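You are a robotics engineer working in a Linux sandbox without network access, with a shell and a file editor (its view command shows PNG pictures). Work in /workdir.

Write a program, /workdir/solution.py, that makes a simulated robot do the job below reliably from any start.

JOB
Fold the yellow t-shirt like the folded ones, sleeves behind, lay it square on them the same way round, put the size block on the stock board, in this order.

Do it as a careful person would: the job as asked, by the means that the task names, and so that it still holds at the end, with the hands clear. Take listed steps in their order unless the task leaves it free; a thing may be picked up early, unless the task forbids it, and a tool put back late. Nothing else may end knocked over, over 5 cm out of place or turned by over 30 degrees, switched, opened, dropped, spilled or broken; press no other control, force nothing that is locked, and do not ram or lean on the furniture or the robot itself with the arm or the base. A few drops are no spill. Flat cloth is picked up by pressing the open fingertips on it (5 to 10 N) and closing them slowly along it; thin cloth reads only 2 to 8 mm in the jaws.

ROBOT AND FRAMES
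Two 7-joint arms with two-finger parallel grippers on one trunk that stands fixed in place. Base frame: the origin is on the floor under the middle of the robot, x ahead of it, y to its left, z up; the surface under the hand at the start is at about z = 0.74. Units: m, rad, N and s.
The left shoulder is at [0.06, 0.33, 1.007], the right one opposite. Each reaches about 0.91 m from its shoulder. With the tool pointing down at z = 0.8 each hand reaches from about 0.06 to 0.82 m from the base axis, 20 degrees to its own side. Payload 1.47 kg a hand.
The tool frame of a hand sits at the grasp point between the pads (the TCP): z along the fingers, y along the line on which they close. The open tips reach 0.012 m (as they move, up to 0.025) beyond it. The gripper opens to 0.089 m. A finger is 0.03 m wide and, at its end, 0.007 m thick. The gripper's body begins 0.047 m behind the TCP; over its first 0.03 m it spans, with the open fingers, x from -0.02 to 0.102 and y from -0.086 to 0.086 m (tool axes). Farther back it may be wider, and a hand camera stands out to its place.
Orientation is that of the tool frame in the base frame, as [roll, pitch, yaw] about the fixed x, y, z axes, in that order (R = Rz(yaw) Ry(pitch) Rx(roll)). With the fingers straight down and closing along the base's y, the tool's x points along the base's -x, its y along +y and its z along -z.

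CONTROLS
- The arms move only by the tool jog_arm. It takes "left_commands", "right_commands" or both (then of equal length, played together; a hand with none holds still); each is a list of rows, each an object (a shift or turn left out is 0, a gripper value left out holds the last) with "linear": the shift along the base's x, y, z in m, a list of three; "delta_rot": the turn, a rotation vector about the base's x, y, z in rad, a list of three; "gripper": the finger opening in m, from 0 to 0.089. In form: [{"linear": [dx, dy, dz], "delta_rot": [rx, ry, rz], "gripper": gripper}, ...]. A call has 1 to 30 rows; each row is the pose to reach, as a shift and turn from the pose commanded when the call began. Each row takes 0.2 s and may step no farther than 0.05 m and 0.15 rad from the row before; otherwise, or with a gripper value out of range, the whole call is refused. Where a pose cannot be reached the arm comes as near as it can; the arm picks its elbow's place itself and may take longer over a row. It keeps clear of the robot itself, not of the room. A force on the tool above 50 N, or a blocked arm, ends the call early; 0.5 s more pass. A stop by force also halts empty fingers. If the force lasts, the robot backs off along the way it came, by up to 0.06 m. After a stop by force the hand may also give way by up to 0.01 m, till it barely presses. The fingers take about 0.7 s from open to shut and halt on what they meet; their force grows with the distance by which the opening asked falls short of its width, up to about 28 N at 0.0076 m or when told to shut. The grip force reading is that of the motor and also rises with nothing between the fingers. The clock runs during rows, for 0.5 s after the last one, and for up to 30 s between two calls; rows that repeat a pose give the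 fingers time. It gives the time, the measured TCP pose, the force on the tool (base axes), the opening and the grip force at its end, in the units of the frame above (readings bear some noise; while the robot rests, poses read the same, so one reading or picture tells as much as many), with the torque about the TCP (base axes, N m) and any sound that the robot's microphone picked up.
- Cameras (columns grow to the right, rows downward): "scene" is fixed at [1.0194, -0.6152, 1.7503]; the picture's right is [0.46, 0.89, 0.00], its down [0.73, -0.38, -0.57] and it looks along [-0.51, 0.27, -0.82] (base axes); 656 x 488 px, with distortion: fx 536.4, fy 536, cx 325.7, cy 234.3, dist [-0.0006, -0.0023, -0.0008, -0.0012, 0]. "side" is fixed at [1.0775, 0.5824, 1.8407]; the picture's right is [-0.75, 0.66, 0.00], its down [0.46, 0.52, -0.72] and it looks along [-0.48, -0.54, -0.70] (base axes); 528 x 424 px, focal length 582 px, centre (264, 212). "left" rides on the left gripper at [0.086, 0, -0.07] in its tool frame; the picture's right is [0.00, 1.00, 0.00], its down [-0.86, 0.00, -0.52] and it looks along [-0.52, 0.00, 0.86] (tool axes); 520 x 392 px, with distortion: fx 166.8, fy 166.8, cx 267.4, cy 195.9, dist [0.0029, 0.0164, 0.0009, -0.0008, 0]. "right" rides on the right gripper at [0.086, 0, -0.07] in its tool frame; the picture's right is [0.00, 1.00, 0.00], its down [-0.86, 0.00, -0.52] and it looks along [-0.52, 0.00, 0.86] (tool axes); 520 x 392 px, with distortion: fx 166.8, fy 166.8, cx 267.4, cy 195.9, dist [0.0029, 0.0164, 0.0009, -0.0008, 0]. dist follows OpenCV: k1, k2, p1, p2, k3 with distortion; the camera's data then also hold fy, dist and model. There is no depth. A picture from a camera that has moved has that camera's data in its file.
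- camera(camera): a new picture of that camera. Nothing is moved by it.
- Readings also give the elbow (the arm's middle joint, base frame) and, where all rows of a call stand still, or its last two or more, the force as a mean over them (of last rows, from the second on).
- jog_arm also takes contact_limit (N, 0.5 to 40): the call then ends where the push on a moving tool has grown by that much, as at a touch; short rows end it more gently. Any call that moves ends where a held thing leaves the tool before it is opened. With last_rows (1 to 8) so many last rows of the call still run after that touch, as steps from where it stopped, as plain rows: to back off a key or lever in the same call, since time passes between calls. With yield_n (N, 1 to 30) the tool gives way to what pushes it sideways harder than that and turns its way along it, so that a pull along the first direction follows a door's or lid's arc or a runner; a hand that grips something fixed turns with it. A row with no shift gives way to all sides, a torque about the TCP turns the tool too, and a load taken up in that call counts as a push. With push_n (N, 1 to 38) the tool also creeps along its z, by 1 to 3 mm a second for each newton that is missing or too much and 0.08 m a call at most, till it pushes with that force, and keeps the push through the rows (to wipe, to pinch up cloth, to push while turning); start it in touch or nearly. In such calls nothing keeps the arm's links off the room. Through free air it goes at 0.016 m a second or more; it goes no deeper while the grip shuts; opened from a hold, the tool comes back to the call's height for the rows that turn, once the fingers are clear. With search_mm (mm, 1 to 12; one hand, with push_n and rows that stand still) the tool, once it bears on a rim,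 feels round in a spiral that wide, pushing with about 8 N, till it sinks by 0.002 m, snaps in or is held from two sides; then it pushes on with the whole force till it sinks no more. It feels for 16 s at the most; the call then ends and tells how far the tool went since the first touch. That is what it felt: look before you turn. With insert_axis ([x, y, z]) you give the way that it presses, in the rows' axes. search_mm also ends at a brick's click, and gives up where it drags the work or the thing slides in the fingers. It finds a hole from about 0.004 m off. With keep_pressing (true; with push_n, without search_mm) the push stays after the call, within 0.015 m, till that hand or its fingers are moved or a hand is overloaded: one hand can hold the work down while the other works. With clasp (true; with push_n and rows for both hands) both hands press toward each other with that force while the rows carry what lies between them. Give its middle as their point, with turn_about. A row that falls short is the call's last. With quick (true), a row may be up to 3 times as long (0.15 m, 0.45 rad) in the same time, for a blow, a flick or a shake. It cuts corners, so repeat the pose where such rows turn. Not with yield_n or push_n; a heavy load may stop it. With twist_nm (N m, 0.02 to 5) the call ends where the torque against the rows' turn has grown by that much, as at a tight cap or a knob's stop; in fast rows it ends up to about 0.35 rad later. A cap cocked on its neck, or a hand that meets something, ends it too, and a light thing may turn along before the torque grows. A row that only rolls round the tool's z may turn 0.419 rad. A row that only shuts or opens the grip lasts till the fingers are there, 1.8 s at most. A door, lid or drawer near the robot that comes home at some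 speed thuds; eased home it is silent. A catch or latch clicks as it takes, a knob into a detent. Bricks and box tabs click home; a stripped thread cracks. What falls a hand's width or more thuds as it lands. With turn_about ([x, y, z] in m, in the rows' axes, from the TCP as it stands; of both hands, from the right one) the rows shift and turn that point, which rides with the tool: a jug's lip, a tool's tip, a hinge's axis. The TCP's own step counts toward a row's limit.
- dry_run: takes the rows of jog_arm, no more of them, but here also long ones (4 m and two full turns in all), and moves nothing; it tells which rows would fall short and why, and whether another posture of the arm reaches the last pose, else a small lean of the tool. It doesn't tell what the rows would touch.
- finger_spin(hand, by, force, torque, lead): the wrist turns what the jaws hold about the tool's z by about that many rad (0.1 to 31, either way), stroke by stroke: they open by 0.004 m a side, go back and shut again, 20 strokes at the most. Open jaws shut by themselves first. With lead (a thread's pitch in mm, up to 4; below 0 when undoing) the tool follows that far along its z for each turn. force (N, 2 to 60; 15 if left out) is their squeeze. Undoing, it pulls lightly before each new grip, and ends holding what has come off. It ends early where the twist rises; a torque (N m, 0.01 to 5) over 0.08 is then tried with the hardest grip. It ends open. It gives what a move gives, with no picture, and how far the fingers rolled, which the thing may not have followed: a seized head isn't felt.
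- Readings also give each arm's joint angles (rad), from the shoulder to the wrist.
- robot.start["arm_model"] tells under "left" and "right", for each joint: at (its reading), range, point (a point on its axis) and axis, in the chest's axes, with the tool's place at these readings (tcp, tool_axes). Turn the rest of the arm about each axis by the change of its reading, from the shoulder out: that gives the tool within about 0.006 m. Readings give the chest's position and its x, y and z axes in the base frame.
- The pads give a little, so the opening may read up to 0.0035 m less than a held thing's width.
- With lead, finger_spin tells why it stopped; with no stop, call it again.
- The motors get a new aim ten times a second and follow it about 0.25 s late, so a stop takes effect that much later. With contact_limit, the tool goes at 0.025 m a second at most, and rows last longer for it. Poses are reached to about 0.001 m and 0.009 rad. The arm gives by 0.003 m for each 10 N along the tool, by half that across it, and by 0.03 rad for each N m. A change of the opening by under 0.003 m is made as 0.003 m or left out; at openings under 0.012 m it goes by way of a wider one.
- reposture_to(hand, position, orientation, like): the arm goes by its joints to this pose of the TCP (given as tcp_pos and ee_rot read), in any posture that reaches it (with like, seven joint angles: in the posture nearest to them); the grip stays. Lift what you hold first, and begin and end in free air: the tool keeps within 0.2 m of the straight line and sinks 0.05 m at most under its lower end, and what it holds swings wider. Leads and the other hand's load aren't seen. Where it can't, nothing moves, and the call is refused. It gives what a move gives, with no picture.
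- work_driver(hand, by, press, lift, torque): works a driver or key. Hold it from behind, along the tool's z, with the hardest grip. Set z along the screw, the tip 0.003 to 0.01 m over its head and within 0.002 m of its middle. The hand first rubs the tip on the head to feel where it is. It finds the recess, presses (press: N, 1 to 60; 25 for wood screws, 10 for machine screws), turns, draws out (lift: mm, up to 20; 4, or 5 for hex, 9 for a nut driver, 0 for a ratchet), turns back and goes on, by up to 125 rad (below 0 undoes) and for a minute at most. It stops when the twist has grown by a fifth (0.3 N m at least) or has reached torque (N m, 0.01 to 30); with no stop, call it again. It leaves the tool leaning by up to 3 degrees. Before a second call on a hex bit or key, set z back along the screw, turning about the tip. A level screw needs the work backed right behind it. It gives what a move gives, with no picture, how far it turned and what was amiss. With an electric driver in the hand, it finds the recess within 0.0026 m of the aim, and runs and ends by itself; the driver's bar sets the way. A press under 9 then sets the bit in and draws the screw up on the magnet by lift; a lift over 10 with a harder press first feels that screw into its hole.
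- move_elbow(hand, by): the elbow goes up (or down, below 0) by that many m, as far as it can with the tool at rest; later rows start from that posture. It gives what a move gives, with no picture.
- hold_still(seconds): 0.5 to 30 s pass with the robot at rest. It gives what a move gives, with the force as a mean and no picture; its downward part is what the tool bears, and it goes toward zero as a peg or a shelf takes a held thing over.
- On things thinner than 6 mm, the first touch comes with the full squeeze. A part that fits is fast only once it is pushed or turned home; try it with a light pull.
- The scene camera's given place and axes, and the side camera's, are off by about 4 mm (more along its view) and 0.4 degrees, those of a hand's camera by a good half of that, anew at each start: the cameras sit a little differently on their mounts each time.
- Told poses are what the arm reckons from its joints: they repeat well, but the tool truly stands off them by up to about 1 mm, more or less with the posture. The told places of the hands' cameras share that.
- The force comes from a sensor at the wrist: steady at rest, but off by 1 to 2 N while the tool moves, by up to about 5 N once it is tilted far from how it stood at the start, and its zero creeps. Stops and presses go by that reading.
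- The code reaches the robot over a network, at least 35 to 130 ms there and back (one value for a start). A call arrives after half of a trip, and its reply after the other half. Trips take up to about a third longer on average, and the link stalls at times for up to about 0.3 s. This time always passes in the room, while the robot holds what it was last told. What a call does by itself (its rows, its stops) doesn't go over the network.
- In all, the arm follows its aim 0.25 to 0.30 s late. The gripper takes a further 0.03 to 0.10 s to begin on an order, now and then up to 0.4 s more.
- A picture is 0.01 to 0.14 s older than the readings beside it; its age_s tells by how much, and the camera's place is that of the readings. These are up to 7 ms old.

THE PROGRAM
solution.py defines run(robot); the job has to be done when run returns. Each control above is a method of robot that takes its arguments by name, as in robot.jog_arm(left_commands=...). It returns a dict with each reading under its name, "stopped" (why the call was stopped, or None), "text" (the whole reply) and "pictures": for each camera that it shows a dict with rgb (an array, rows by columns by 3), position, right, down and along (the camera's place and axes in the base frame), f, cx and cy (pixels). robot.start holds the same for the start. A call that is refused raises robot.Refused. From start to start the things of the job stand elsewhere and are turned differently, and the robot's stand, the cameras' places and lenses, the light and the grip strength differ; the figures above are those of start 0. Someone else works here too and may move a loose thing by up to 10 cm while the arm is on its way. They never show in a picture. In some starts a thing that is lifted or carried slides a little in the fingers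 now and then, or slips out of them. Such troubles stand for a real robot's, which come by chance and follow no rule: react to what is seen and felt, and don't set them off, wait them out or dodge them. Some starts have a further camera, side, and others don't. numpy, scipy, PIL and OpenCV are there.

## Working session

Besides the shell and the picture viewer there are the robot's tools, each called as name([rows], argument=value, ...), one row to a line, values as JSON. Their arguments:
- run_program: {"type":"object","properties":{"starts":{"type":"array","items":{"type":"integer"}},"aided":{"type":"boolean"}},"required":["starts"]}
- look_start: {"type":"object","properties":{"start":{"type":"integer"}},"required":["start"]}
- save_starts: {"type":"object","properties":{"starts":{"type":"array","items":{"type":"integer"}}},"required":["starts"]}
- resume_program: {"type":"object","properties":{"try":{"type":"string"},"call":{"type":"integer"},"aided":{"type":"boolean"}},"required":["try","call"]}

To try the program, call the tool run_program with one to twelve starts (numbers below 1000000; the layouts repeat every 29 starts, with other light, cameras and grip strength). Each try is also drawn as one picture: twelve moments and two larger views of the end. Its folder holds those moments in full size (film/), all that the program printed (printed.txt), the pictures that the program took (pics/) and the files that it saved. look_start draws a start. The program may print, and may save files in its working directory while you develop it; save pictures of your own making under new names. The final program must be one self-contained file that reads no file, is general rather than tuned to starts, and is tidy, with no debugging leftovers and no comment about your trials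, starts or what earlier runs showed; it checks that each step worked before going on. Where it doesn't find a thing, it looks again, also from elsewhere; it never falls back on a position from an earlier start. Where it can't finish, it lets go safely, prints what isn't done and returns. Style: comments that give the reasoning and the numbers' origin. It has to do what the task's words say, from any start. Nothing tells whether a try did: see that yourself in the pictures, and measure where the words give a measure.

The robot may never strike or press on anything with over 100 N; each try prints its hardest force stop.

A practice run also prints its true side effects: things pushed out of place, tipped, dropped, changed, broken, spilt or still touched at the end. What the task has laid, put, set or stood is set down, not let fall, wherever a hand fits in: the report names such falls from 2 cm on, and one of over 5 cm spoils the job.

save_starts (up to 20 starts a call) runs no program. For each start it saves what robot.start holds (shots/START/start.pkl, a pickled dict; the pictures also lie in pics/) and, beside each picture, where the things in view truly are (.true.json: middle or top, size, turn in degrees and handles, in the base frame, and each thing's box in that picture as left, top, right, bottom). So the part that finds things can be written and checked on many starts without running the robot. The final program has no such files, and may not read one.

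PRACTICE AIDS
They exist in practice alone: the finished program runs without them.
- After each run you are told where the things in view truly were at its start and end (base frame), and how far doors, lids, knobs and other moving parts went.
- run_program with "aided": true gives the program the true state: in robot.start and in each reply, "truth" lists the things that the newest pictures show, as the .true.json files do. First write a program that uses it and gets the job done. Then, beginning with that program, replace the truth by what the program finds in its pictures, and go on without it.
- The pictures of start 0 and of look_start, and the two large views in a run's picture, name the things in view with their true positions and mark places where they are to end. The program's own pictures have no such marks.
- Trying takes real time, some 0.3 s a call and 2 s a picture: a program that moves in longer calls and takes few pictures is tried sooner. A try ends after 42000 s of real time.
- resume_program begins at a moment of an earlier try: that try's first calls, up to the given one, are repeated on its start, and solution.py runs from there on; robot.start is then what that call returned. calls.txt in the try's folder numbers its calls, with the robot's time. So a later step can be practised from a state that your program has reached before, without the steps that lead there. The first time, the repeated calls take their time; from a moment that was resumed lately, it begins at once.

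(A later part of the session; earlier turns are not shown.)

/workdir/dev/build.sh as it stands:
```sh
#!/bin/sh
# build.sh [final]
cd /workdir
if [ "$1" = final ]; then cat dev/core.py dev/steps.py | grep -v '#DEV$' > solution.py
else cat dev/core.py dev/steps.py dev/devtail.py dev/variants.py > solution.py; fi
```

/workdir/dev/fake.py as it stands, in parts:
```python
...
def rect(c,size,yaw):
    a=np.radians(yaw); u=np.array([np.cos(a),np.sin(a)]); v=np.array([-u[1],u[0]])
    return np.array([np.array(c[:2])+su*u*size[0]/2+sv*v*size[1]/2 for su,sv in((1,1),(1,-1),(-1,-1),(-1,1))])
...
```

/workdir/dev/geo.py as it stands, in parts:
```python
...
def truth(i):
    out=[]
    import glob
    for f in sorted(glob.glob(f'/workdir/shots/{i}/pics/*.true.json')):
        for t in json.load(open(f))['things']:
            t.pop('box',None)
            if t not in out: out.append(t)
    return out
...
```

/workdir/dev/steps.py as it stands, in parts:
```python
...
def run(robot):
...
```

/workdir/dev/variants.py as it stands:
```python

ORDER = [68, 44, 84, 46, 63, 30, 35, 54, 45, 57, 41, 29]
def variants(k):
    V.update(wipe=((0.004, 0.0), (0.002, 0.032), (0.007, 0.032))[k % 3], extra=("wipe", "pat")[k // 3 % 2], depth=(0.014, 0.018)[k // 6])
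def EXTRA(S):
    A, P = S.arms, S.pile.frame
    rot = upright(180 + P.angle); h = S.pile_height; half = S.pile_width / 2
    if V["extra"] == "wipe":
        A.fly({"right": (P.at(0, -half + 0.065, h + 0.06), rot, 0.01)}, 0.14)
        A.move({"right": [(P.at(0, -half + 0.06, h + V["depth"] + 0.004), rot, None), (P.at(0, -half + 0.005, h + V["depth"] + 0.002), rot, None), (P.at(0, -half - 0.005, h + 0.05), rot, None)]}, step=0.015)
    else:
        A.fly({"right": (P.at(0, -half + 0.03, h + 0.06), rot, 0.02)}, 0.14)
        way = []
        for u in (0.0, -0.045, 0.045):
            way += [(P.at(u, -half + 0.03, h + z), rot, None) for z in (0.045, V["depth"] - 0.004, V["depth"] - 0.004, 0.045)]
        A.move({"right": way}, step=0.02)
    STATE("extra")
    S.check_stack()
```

View /workdir/dev/m2.png

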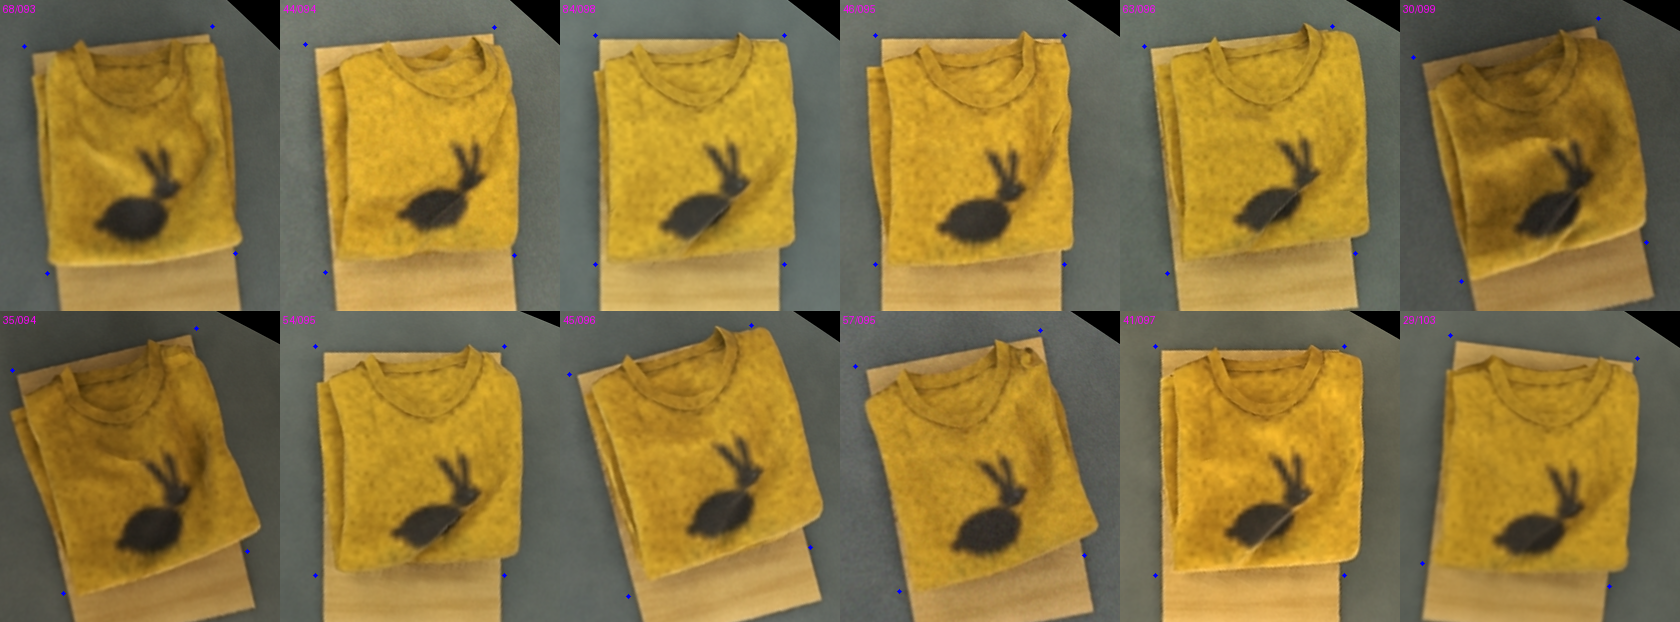

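```bash
cd /workdir; cat dev/fake.py; python3 - <<'E'
import sys; sys.path.insert(0,'dev')
from geo import *
for k in (0,10,15,26):
    for t in truth(k): print(k,{a:b for a,b in t.items() if a in('name','centre','top','size','yaw')})
E
```

```text
"""Stand-in for the robot with a crude cloth (points that slide and mirror) and flat-colour pictures: catches logic errors before a slow try."""
import sys,os,numpy as np,importlib.util,cv2
sys.path.insert(0,'/workdir/dev')
from geo import *; from kin import *
from PIL import Image
HALF=[(0,.167),(.272,.167),(.252,.207),(.343,.26),(.452,.055),(.434,0)]
POLY=np.array(HALF+[(u,-v) for u,v in HALF[-2::-1]])
def rect(c,size,yaw):
    a=np.radians(yaw); u=np.array([np.cos(a),np.sin(a)]); v=np.array([-u[1],u[0]])
    return np.array([np.array(c[:2])+su*u*size[0]/2+sv*v*size[1]/2 for su,sv in((1,1),(1,-1),(-1,-1),(-1,1))])
def rigid(A,B):
    A,B=np.array(A),np.array(B); a=0
    if len(A)>1: d,e=A[1]-A[0],B[1]-B[0]; a=np.arctan2(e[1],e[0])-np.arctan2(d[1],d[0])
    return a,A.mean(0),B.mean(0)
def apply(P,a,c0,c1): return (P-c0)@np.array([[np.cos(a),np.sin(a)],[-np.sin(a),np.cos(a)]])+c1
class Fake:
    class Refused(Exception): pass
    def __init__(s,i):
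        s.start=load(i); T=s.start['truth']=truth(i); s.S=dict(s.start); s.t=0; s.n=0; s.i=i
        s.arm={h:Arm(s.start,h) for h in('left','right')}; s.q={h:s.arm[h].q0.copy() for h in s.arm}
        s.P={h:(np.array(s.S[h+'_tcp_pos']),Rot.from_euler('xyz',s.S[h+'_ee_rot']).as_matrix()) for h in s.arm}
        g=lambda n:[t for t in T if t['name']==n]
        t=g('yellow t-shirt')[0]; c=np.array(t['own_corners'])[:,:2]; o=(c[0]+c[1])/2; u=np.array(t['neck'][:2])-o; u/=np.linalg.norm(u)
        m=cv2.fillPoly(np.zeros((300,300),np.uint8),[np.round(POLY/0.002+(5,150)).astype(np.int32)],1); r,cc=np.nonzero(m)
        s.C=o+np.outer((cc-5)*0.002,u)+np.outer((r-150)*0.002,[-u[1],u[0]]); s.held={}
        bd=g('stock board')[0]; bc=np.array(bd.get('top',bd.get('centre'))[:2]); a=np.radians(bd['yaw']+90)
        s.edge=round(bc[0]-0.24,2); s.board=rect(bc,(0.21,0.33),bd['yaw']); s.pc=bc+0.036*np.array([np.cos(a),np.sin(a)]); s.pile=rect(s.pc,(0.189,0.229),bd['yaw']+1)
        b=g('size block')[0]; s.block=rect(b['centre'],(0.05,0.03),b['yaw']); s.bz=0.762; s.hasblock=None
        b=g('plywood shirt bin'); s.bin=rect(b[0]['centre'],(0.236,0.25),b[0]['yaw']) if b else None
    def rep(s):
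        s.S=dict(s.S); s.S['clock']=s.t; s.S['pictures']={}; s.S['stopped']=None; s.S['text']=''; s.n+=1
        for h,(p,R) in s.P.items(): s.S[h+'_tcp_pos']=list(p); s.S[h+'_ee_rot']=list(Rot.from_matrix(R).as_euler('xyz')); s.S[h+'_joint angles']=list(s.q[h])
        return s.S
    def tip(s,h): return s.P[h][0]+0.025*s.P[h][1][:,2]
    def jog_arm(s,left_commands=None,right_commands=None,**kw):
        if left_commands and right_commands: assert len(left_commands)==len(right_commands)
        hit=False
        if 'contact_limit' in kw and right_commands and np.linalg.norm(s.tip('right')[:2]-s.pc)<0.09:
            keep=[r for r in right_commands if s.tip('right')[2]+r['linear'][2]>0.787]; hit=len(keep)<len(right_commands); right_commands=keep
        t0={h:s.tip(h) for h in s.P}; R0s={h:s.P[h][1] for h in s.P}; top={}; g={}; tips={}
        for h,rows in(('left',left_commands),('right',right_commands)):
            if not rows: continue
            assert len(rows)<=30; p0,R0=s.P[h]; pl,Rl=p0,R0; worst=0; top[h]=0; tips[h]=[]
            for r in rows:
                p=p0+r.get('linear',[0,0,0]); R=Rot.from_rotvec(r.get('delta_rot',[0,0,0])).as_matrix()@R0
                k=3 if kw.get('quick') else 1
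                assert np.linalg.norm(p-pl)<=0.05001*k,('step',h,np.linalg.norm(p-pl)); assert Rot.from_matrix(R@Rl.T).magnitude()<=0.1501*k,('turn',h)
                if 'gripper' in r: assert 0<=r['gripper']<=0.089; g[h]=r['gripper']
                s.q[h],e=s.arm[h].ik(p,R,s.q[h],60)
                if e>0.002:
                    az=np.arctan2(p[1]-s.arm[h].pt[0][1],p[0]-0.06)*s.arm[h].ax[0][2]
                    for j7 in (-2,0,2):
                        q2,e2=s.arm[h].ik(p,R,np.array([az,0.6,0,1.5,0,0.9,j7]),100)
                        if e2<e: s.q[h],e=q2,e2
                if e>worst: worst=e;wp=p
                pl,Rl=p,R; top[h]=max(top[h],p[2]+0.025*R[2,2]); tips[h].append((p,R))
            if worst>0.002: print('   FAKE: call',s.n+1,'short',h,round(worst,3),np.round(wp,3),np.round(s.q[h],2))
            s.P[h]=(p,R); n=len(rows)
        d=min(np.linalg.norm(a[0]-k*a[1][:,2]-b[0]+l*b[1][:,2]) for j in range(n) for a,b in [[tips[h][j] if h in tips else s.P[h] for h in s.P]] for k in(0,0.1,0.2) for l in(0,0.1,0.2))
        if d<0.13: print('   FAKE: call',s.n+1,'hands',round(d,3),'apart')
        H=[h for h in g if h in s.held and g[h]<0.005]
        if H:
            A=[t0[h][:2] for h in H]; B=[s.tip(h)[:2] for h in H]
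            if len(H)==2 and max(top[h]-max(t0[h][2],s.tip(h)[2]) for h in H)>0.02:
                M=[(s.C[s.held[h]]+s.tip(h)[:2])/2 for h in H]; e=M[1]-M[0]; nrm=np.array([-e[1],e[0]])/np.linalg.norm(e)
                if nrm@(A[0]+A[1]-2*M[0])<0: nrm=-nrm
                dd=np.maximum((s.C-M[0])@nrm,0); s.C=s.C-2*np.outer(dd,nrm)
            else:
                a,c0,c1=rigid(A,B)
                if len(H)==1: Rr=s.P[H[0]][1][:,1]; Rq=R0s[H[0]][:,1]; a=np.arctan2(Rr[1],Rr[0])-np.arctan2(Rq[1],Rq[0])
                s.C=apply(s.C,a,c0,c1)
        elif s.hasblock in g and g[s.hasblock]<0.03:
            h=s.hasblock; Rr=s.P[h][1][:,1]; Rq=R0s[h][:,1]; s.block=apply(s.block,np.arctan2(Rr[1],Rr[0])-np.arctan2(Rq[1],Rq[0]),t0[h][:2],s.tip(h)[:2]); s.bz+=s.tip(h)[2]-t0[h][2]
        elif 'push_n' in kw and min(g.values())>0.01 and len(g)==2: s.C=apply(s.C,*rigid([t0[h][:2] for h in g],[s.tip(h)[:2] for h in g]))
        for h in g:
            if g[h]>=0.005: s.held.pop(h,None)
            elif 'push_n' in kw:
                dd=np.linalg.norm(s.C-s.tip(h)[:2],axis=1)
                if dd.min()<0.004: s.held[h]=dd.argmin()
                else: print('   FAKE: pinch missed',h,dd.min())
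            if g[h]>=0.03 and s.hasblock==h: s.hasblock=None; print('   FAKE: block left at',s.block.mean(0).round(3),round(s.bz,3))
            elif g[h]<0.03 and np.linalg.norm(s.block.mean(0)-s.tip(h)[:2])<0.015 and s.tip(h)[2]<s.bz: s.hasblock=h
            s.S[h+'_width']=0.029 if s.hasblock==h else max(g[h],0.003 if h in s.held else 0)
        s.t+=0.2*n+0.65; r=s.rep(); r['stopped']='touch' if hit else None; return r
    def reposture_to(s,hand,position,orientation,like):
        R=Rot.from_euler('xyz',orientation).as_matrix(); s.q[hand],e=s.arm[hand].ik(np.array(position),R,np.array(like)); s.P[hand]=(np.array(position),R)
        print('   FAKE: reposture',hand,np.round(like,2),np.round(s.q[hand],2),round(e,4)); s.t+=3; return s.rep()
    def camera(s,camera):
        s.t+=0.15; r=s.rep(); c=dict(s.start['pictures'][camera])
        if camera in s.P:
            p,R=s.P[camera]; c.update(position=p+R@[0.086,0,-0.07],right=R@[0,1,0],down=R@[-0.857,0,-0.515],along=R@[-0.515,0,0.857])
        c.pop('dist',None); hh,ww=c['rgb'].shape[:2]; X,Y=np.meshgrid(np.arange(ww),np.arange(hh))
        ray=np.array(c['along'])+np.multiply.outer((X-c['cx'])/c['f'],c['right'])+np.multiply.outer((Y-c['cy'])/c.get('fy',c['f']),c['down'])
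        im=np.zeros((hh,ww,3),np.uint8); im[:]=(205,203,195)
        def draw(z,col,poly=None,pts=None):
            m=np.zeros((1000,1000),np.uint8); f=lambda P:np.round((P-(0,-1.2))/0.002).astype(np.int32)
            if poly is not None: cv2.fillPoly(m,[f(poly)],1)
            else: k=f(pts); m[k[:,1],k[:,0]]=1; m=cv2.morphologyEx(m,cv2.MORPH_CLOSE,np.ones((3,3)))
            t=(z-c['position'][2])/np.minimum(ray[...,2],-1e-3); W=((np.array(c['position'])[:2]+t[...,None]*ray[...,:2]-(0,-1.2))/0.002).astype(np.float32)
            im[cv2.remap(m,W[...,0],W[...,1],cv2.INTER_NEAREST)>0]=col
        draw(0.74,(100,102,92),np.array([(s.edge,-1.1),(s.edge,0.4),(1.2,0.4),(1.2,-1.1)])); draw(0.745,(210,165,98),s.board)
        if s.bin is not None: draw(0.77,(165,110,58),s.bin)
        on=np.linalg.norm(s.C.mean(0)-s.pc)<0.08
        draw(0.784,(205,150,42),s.pile); draw(0.795 if on else 0.745,(205,150,42),pts=s.C); draw(0.797 if on else 0.787,(50,45,40),rect(s.pc-(0.04,0),(0.06,0.05),0)); draw(s.bz,(170,35,25),s.block)
        c['rgb']=im; r['pictures']={camera:c}
        if os.environ.get('SAVE'): Image.fromarray(im).save(f'{s.n:03d}_{camera}.png')
        return r
if __name__=='__main__':
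    for i in sys.argv[1:]:
        d=f'/tmp/fake/{i}'; os.system(f'rm -rf {d}; mkdir -p {d}'); os.chdir(d)
        sp=importlib.util.spec_from_file_location('sol','/workdir/solution.py'); m=importlib.util.module_from_spec(sp); sp.loader.exec_module(m)
        print('== start',i); F=Fake(int(i)); m.run(F); print('   sim time',round(F.t),'calls',F.n,'cloth-pile',((F.C.max(0)+F.C.min(0))/2-s.pc).round(3) if 0 else ((F.C.max(0)+F.C.min(0))/2-F.pc).round(3))
0 {'name': 'yellow t-shirt', 'centre': [0.632, -0.255, 0.742]}
0 {'name': 'size block', 'centre': [0.497, 0.145, 0.751], 'size': [0.05, 0.03, 0.022], 'yaw': -95.0}
0 {'name': 'stock board', 'top': [0.577, -0.686, 0.745], 'size': [0.2, 0.32], 'yaw': -97.0}
0 {'name': 'stock board', 'centre': [0.577, -0.686, 0.742], 'size': [0.21, 0.33, 0.005], 'yaw': -97.0}
0 {'name': 'folded yellow t-shirt', 'centre': [0.613, -0.688, 0.776], 'size': [0.189, 0.229, 0.021], 'yaw': -96.0}
10 {'name': 'yellow t-shirt', 'centre': [0.582, -0.354, 0.742]}
10 {'name': 'size block', 'centre': [0.441, 0.012, 0.751], 'size': [0.05, 0.03, 0.022], 'yaw': -83.0}
10 {'name': 'stock board', 'top': [0.526, -0.807, 0.745], 'size': [0.2, 0.32], 'yaw': -84.0}
10 {'name': 'plywood shirt bin', 'centre': [0.708, 0.049, 0.765], 'size': [0.236, 0.25, 0.05], 'yaw': -88.0}
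10 {'name': 'folded yellow t-shirt', 'centre': [0.561, -0.801, 0.776], 'size': [0.189, 0.229, 0.021], 'yaw': -83.0}
10 {'name': 'folded yellow t-shirt', 'centre': [0.571, -0.8, 0.755], 'size': [0.189, 0.229, 0.021], 'yaw': -84.0}
10 {'name': 'stock board', 'centre': [0.526, -0.807, 0.742], 'size': [0.21, 0.33, 0.005], 'yaw': -84.0}
15 {'name': 'yellow t-shirt', 'centre': [0.582, -0.354, 0.742]}
15 {'name': 'size block', 'centre': [0.433, 0.05, 0.751], 'size': [0.05, 0.03, 0.022], 'yaw': -86.0}
15 {'name': 'stock board', 'top': [0.526, -0.784, 0.745], 'size': [0.2, 0.32], 'yaw': -85.0}
15 {'name': 'plywood shirt bin', 'centre': [0.68, 0.055, 0.765], 'size': [0.236, 0.25, 0.05], 'yaw': -90.0}
15 {'name': 'folded yellow t-shirt', 'centre': [0.562, -0.779, 0.776], 'size': [0.189, 0.229, 0.021], 'yaw': -85.0}
15 {'name': 'stock board', 'centre': [0.526, -0.784, 0.742], 'size': [0.21, 0.33, 0.005], 'yaw': -85.0}
15 {'name': 'folded yellow t-shirt', 'centre': [0.572, -0.779, 0.755], 'size': [0.189, 0.229, 0.021], 'yaw': -86.0}
26 {'name': 'yellow t-shirt', 'centre': [0.619, -0.355, 0.742]}
26 {'name': 'size block', 'centre': [0.509, 0.042, 0.751], 'size': [0.05, 0.03, 0.022], 'yaw': -86.0}
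26 {'name': 'stock board', 'top': [0.58, -0.765, 0.745], 'size': [0.2, 0.32], 'yaw': -90.0}
```

```bash
cd /workdir; grep -n "def truth" -A12 dev/geo.py; python3 - <<'E'
import sys,glob,json; sys.path.insert(0,'dev')
from geo import *
import numpy as np
for k in range(29):
    T=truth(k); s=[t for t in T if t['name']=='yellow t-shirt'][0]; b=[t for t in T if 'bin' in t['name']]
    bd=[t for t in T if t['name']=='stock board'][0]; bc=bd.get('top',bd.get('centre'))
    if b:
        b=b[0]; a=np.radians(b['yaw']); u=np.array([np.cos(a),np.sin(a)]); v=np.array([-u[1],u[0]])
        C=np.array([np.array(b['centre'][:2])+su*u*b['size'][0]/2+sv*v*b['size'][1]/2 for su in(1,-1) for sv in(1,-1)])
        print(k,'lane',s['centre'][1],'edge',round(bc[0]-0.24,2),'bin x',C[:,0].min().round(2),C[:,0].max().round(2),'y-lane',(C[:,1].min()-s['centre'][1]).round(3),'pile-lane',round(bc[1]-s['centre'][1],3))
    else: print(k,'lane',s['centre'][1],'no bin',[t['name'] for t in T])
E
```

```text
17:def truth(i):
18-    out=[]
19-    import glob
20-    for f in sorted(glob.glob(f'/workdir/shots/{i}/pics/*.true.json')):
21-        for t in json.load(open(f))['things']:
22-            t.pop('box',None)
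23-            if t not in out: out.append(t)
24-    return out
25-def loadpic(f):
26-    from PIL import Image
27-    c=json.load(open(f[:-4]+'.json')); c['rgb']=np.array(Image.open(f).convert('RGB')); return c
0 lane -0.255 no bin ['yellow t-shirt', 'size block', 'stock board', 'stock board', 'folded yellow t-shirt']
1 lane -0.206 no bin ['yellow t-shirt', 'size block', 'stock board']
2 lane -0.155 no bin ['yellow t-shirt', 'size block', 'stock board', 'folded yellow t-shirt', 'stock board', 'folded yellow t-shirt']
3 lane -0.255 edge 0.34 bin x 0.61 0.89 y-lane 0.264 pile-lane -0.41
4 lane -0.256 no bin ['yellow t-shirt', 'size block', 'stock board']
5 lane -0.255 edge 0.39 bin x 0.67 0.94 y-lane 0.271 pile-lane -0.438
6 lane -0.204 edge 0.39 bin x 0.66 0.93 y-lane 0.273 pile-lane -0.441
7 lane -0.255 edge 0.34 bin x 0.63 0.88 y-lane 0.266 pile-lane -0.41
8 lane -0.256 edge 0.34 bin x 0.58 0.84 y-lane 0.272 pile-lane -0.409
9 lane -0.256 edge 0.34 bin x 0.63 0.89 y-lane 0.236 pile-lane -0.425
10 lane -0.354 edge 0.29 bin x 0.58 0.84 y-lane 0.281 pile-lane -0.453
11 lane -0.254 no bin ['yellow t-shirt', 'size block', 'stock board', 'folded yellow t-shirt', 'stock board', 'folded yellow t-shirt']
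12 lane -0.256 edge 0.39 bin x 0.62 0.92 y-lane 0.215 pile-lane -0.409
13 lane -0.255 edge 0.34 bin x 0.62 0.89 y-lane 0.231 pile-lane -0.41
14 lane -0.254 edge 0.34 bin x 0.6 0.86 y-lane 0.291 pile-lane -0.408
15 lane -0.354 edge 0.29 bin x 0.56 0.8 y-lane 0.291 pile-lane -0.43
16 lane -0.255 edge 0.34 bin x 0.65 0.93 y-lane 0.258 pile-lane -0.455
17 lane -0.306 no bin ['yellow t-shirt', 'size block', 'stock board', 'folded yellow t-shirt', 'stock board', 'folded yellow t-shirt']
18 lane -0.255 no bin ['yellow t-shirt', 'size block', 'stock board']
19 lane -0.255 no bin ['yellow t-shirt', 'size block', 'stock board', 'folded yellow t-shirt', 'stock board', 'folded yellow t-shirt']
20 lane -0.305 edge 0.34 bin x 0.63 0.91 y-lane 0.246 pile-lane -0.427
21 lane -0.206 edge 0.39 bin x 0.6 0.86 y-lane 0.24 pile-lane -0.409
22 lane -0.255 edge 0.34 bin x 0.61 0.87 y-lane 0.262 pile-lane -0.408
23 lane -0.254 edge 0.34 bin x 0.65 0.93 y-lane 0.227 pile-lane -0.427
24 lane -0.256 edge 0.34 bin x 0.68 0.93 y-lane 0.26 pile-lane -0.444
25 lane -0.156 no bin ['yellow t-shirt', 'size block', 'stock board']
26 lane -0.355 no bin ['yellow t-shirt', 'size block', 'stock board']
27 lane -0.255 no bin ['yellow t-shirt', 'size block', 'stock board']
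28 lane -0.256 no bin ['yellow t-shirt', 'size block', 'stock board', 'folded yellow t-shirt', 'stock board', 'folded yellow t-shirt']
```

```bash
cd /workdir; python3 - <<'E'
import re
s=open('dev/fake.py').read()
s=s.replace("s.bin=rect(b[0]['centre'],(0.236,0.25),b[0]['yaw']) if b else None","s.bin=rect(b[0]['centre'],b[0]['size'],b[0]['yaw']) if b else None; s.binT=b[0] if b else None; s.binmin=(1,0,'')")
s=s.replace("""                pl,Rl=p,R; top[h]""","""                if s.binT:
                    o=g.get(h,0.089); L=np.array([(x,y,z) for x in np.linspace(-0.02,0.102,7) for y in np.linspace(-0.086,0.086,9) for z in(-0.047,-0.077)]+[(x,sy*(o/2+0.007+(0.025-z)*0.3),z) for x in(-0.015,0.015) for sy in(1,-1) for z in np.linspace(-0.047,0.024,6)])
                    W=p+L@R.T; a=np.radians(s.binT['yaw']); D=W[:,:2]-s.binT['centre'][:2]; uu=D@[np.cos(a),np.sin(a)]; vv=D@[-np.sin(a),np.cos(a)]
                    q=np.c_[abs(uu)-s.binT['size'][0]/2,abs(vv)-s.binT['size'][1]/2,W[:,2]-0.79]; dd=(np.linalg.norm(np.maximum(q,0),axis=1)+np.minimum(q.max(1),0)).min()
                    if dd<0.02: s.binlog[(s.n+1,h)]=min(s.binlog.get((s.n+1,h),1),round(dd,3))
                pl,Rl=p,R; top[h]""")
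s=s.replace("s.t=0; s.n=0; s.i=i","s.t=0; s.n=0; s.i=i; s.binlog={}")
s=s.replace("m.run(F); print('   sim time'","m.run(F); print('   bin',{k:float(v) for k,v in F.binlog.items()}); print('   sim time'")
open('dev/fake.py','w').write(s)
E
sh dev/build.sh; time python3 dev/fake.py 12 9 13 23 21 2>&1 | cut -c1-250; cat /tmp/fake/12/log.txt | cut -c1-120 | head -50
```

```text
== start 12
   FAKE: block left at [ 0.504 -0.669] 0.76
   bin {(12, 'left'): 0.018, (37, 'left'): 0.016, (38, 'left'): 0.019, (62, 'left'): 0.017}
   sim time 154 calls 100 cloth-pile [-0.001 -0.01 ]
== start 9
   FAKE: block left at [ 0.453 -0.678] 0.76
   bin {}
   sim time 153 calls 100 cloth-pile [-0.001 -0.012]
== start 13
   FAKE: block left at [ 0.454 -0.661] 0.76
   bin {}
   sim time 153 calls 100 cloth-pile [ 0.    -0.009]
== start 23
   FAKE: block left at [ 0.451 -0.683] 0.76
   bin {}
   sim time 154 calls 100 cloth-pile [-0.001 -0.009]
== start 21
   FAKE: block left at [0.565 0.21 ] 0.762
   FAKE: block left at [0.565 0.21 ] 0.762
   FAKE: block left at [0.565 0.21 ] 0.762
   FAKE: block left at [0.565 0.21 ] 0.762
   FAKE: block left at [0.565 0.21 ] 0.762
   FAKE: block left at [0.565 0.21 ] 0.762
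Not done: put the size block on the board (the size block does not get to the board).
   bin {(12, 'left'): 0.019, (90, 'right'): 0.017, (91, 'right'): 0.017, (93, 'right'): 0.017, (94, 'right'): 0.018, (100, 'right'): 0.017, (101, 'right'): 0.017, (103, 'right'): 0.017, (104, 'right'): 0.018, (110, 'right'): 0.017, (111, 'right'): 0.
   sim time 201 calls 146 cloth-pile [-0.001 -0.009]
[0 0s] 12 12 {'wipe': (0.004, 0.0), 'extra': 'wipe', 'depth': 0.014}
[3 2s] survey F(0.674,-0.256,187.5) 0.454 [0.117,0.258] [-0.225,0.168] 0.390
[6 9s] STOP touch
[6 9s] touched 0.0512 l [0.36,0.001,0.92] F[0, 0, 0] w0.0887 r [0.662,-0.669,0.791] F[0, 0, 0] w0.0300
[9 11s] pile F(0.666,-0.665,1.0) 0.236 0.194
[9 11s] stroke 1 [245.0,45.0] 0.198
[15 21s]    match F(0.677,-0.290,228.8) 747 [0.001,0.002,0.004]
[15 21s] stroke 1 [225.0,45.0] 0.000
[21 31s]    match F(0.677,-0.290,269.9) 821 [0.001,0.002,0.003]
[23 33s]    match F(0.680,-0.288,269.9) 192 [0.001,0.001,0.001]
[23 33s]    match F(0.678,-0.290,269.9) 96 [0.001,0.002,0.002]
[23 33s] hover left [2.4,1.766] [1.408,2.093]
[24 33s]    match F(0.678,-0.288,269.9) 238 [0.001,0.002,0.003]
[24 33s]    match F(0.676,-0.290,269.9) 118 [0.001,0.002,0.002]
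[24 33s] hover right [1.097,1.721] [2.051,2.392]
[26 37s] pinched l [0.541,-0.08,0.742] F[0, 0, 0] w0.0030 r [0.449,-0.399,0.742] F[0, 0, 0] w0.0030
[28 39s]    match F(0.518,-0.287,269.8) 411 [0.001,0.002,0.004]
[29 42s] folded over l [0.464,-0.079,0.755] F[0, 0, 0] w0.0030 r [0.533,-0.398,0.755] F[0, 0, 0] w0.0030
[32 46s]    match F(0.519,-0.287,269.8) 413 [0.001,0.002,0.003]
[32 46s] near crease [0.097,0.107] [0.097,0.097,0.099,0.101,0.103,0.103,0.105,0.105,0.107,0.107,0.109,0.108]
[34 48s]    match F(0.519,-0.288,269.8) 194 [0.001,0.001,0.003]
[34 48s]    match F(0.519,-0.287,269.8) 99 [0.001,0.002,0.003]
[34 48s] hover left [0.628,-1.134] [0.046,-1.162]
[35 48s]    match F(0.518,-0.287,269.8) 235 [0.001,0.002,0.004]
[35 48s]    match F(0.519,-0.286,269.8) 113 [0.001,0.002,0.003]
[35 48s] hover right [-0.337,-0.017] [-0.241,-0.319]
[37 52s] pinched l [0.659,-0.08,0.745] F[0, 0, 0] w0.0030 r [0.748,-0.398,0.742] F[0, 0, 0] w0.0030
[38 54s] folded over l [0.578,-0.08,0.755] F[0, 0, 0] w0.0030 r [0.498,-0.399,0.755] F[0, 0, 0] w0.0030
[41 58s] folded F(0.519,-0.287,269.8) F(0.521,-0.287,269.3) 0.452 [0.2,0.202,0.202,0.204,0.206,0.206,0.208,0.208,0.212,0
[47 68s] folded F(0.598,-0.286,225.0) F(0.597,-0.284,225.0) 0.454 [0.199,0.201,0.202,0.204,0.206,0.205,0.208,0.209,0.211
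[53 79s] folded F(0.648,-0.156,180.0) F(0.648,-0.153,180.1) 0.452 [0.198,0.198,0.2,0.202,0.204,0.206,0.206,0.208,0.21,0.
[56 82s] shoulders {'left': '[0.197,-0.107]', 'right': '[0.196,0.108]'} {'left': '[0.201,-0.104]', 'right': '[0.202,0.11
[58 86s] pinched l [0.483,-0.069,0.748] F[0, 0, 0] w0.0030 r [0.482,-0.245,0.748] F[0, 0, 0] w0.0030
[60 88s] hem -0.000 0.003 0.201 0.003 {'left': '[0.165,-0.085]', 'right': '[0.166,0.091]'}
[61 92s] folded over l [0.611,-0.066,0.764] F[0, 0, 0] w0.0030 r [0.613,-0.246,0.764] F[0, 0, 0] w0.0030
[64 96s] folded F(0.648,-0.153,180.1) F(0.561,-0.153,180.5) 0.238 [0.214,0.216,0.216,0.212,0.212,0.212,0.212,0.208,0.21,
[67 101s] pile F(0.666,-0.665,1.0) 0.235 0.194
[69 104s] BUNDLE F(0.557,-0.154,0.6) 0.236 [0.202,0.204,0.206,0.206,0.206,0.207,0.208,0.208,0.208,0.212,0.212,0.212]
[69 104s] TRUTH bundle {'centre': [0.669, -0.256, 0.742], 'corners': [[0.877, -0.061, 0.742], [0.523, -0.02, 0.742], [0.
[72 109s] pinched l [0.33,0.363,0.96] F[0, 0, 0] w0.0200 r [0.558,-0.226,0.749] F[0, 0, 0] w0.0030
[74 116s] laid l [0.33,0.363,0.96] F[0, 0, 0] w0.0200 r [0.667,-0.747,0.807] F[0, 0, 0] w0.0030
[77 120s] ON PILE [-0.001,-0.01] 0.060 0.236 [0.201,0.204,0.203,0.205,0.205,0.207,0.207,0.207,0.209,0.209,0.211,0.211]
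[77 120s] TRUTH on pile {'centre': [0.669, -0.256, 0.742], 'corners': [[0.877, -0.061, 0.742], [0.523, -0.02, 0.742], [0
[77 120s] off 0.018 2939 3204 0.002
[79 125s] extra l [0.33,0.363,0.96] F[0, 0, 0] w0.0200 r [0.667,-0.767,0.841] F[0, 0, 0] w0.0100
[81 127s] ON PILE [-0.001,-0.01] 0.060 0.236 [0.201,0.204,0.203,0.205,0.205,0.207,0.207,0.207,0.209,0.209,0.211,0.211]
[81 127s] TRUTH on pile {'centre': [0.669, -0.256, 0.742], 'corners': [[0.877, -0.061, 0.742], [0.523, -0.02, 0.742], [0
[81 127s] off 0.018 2939 3204 0.002
[83 128s] spot [0.504,-0.669] 0.042
[87 134s] block [0.526,0.132,0.74] [54.079,33.861] 82.875 [0.005,0.007]
real	0m25.348s
user	0m24.622s
sys	0m1.449s
```

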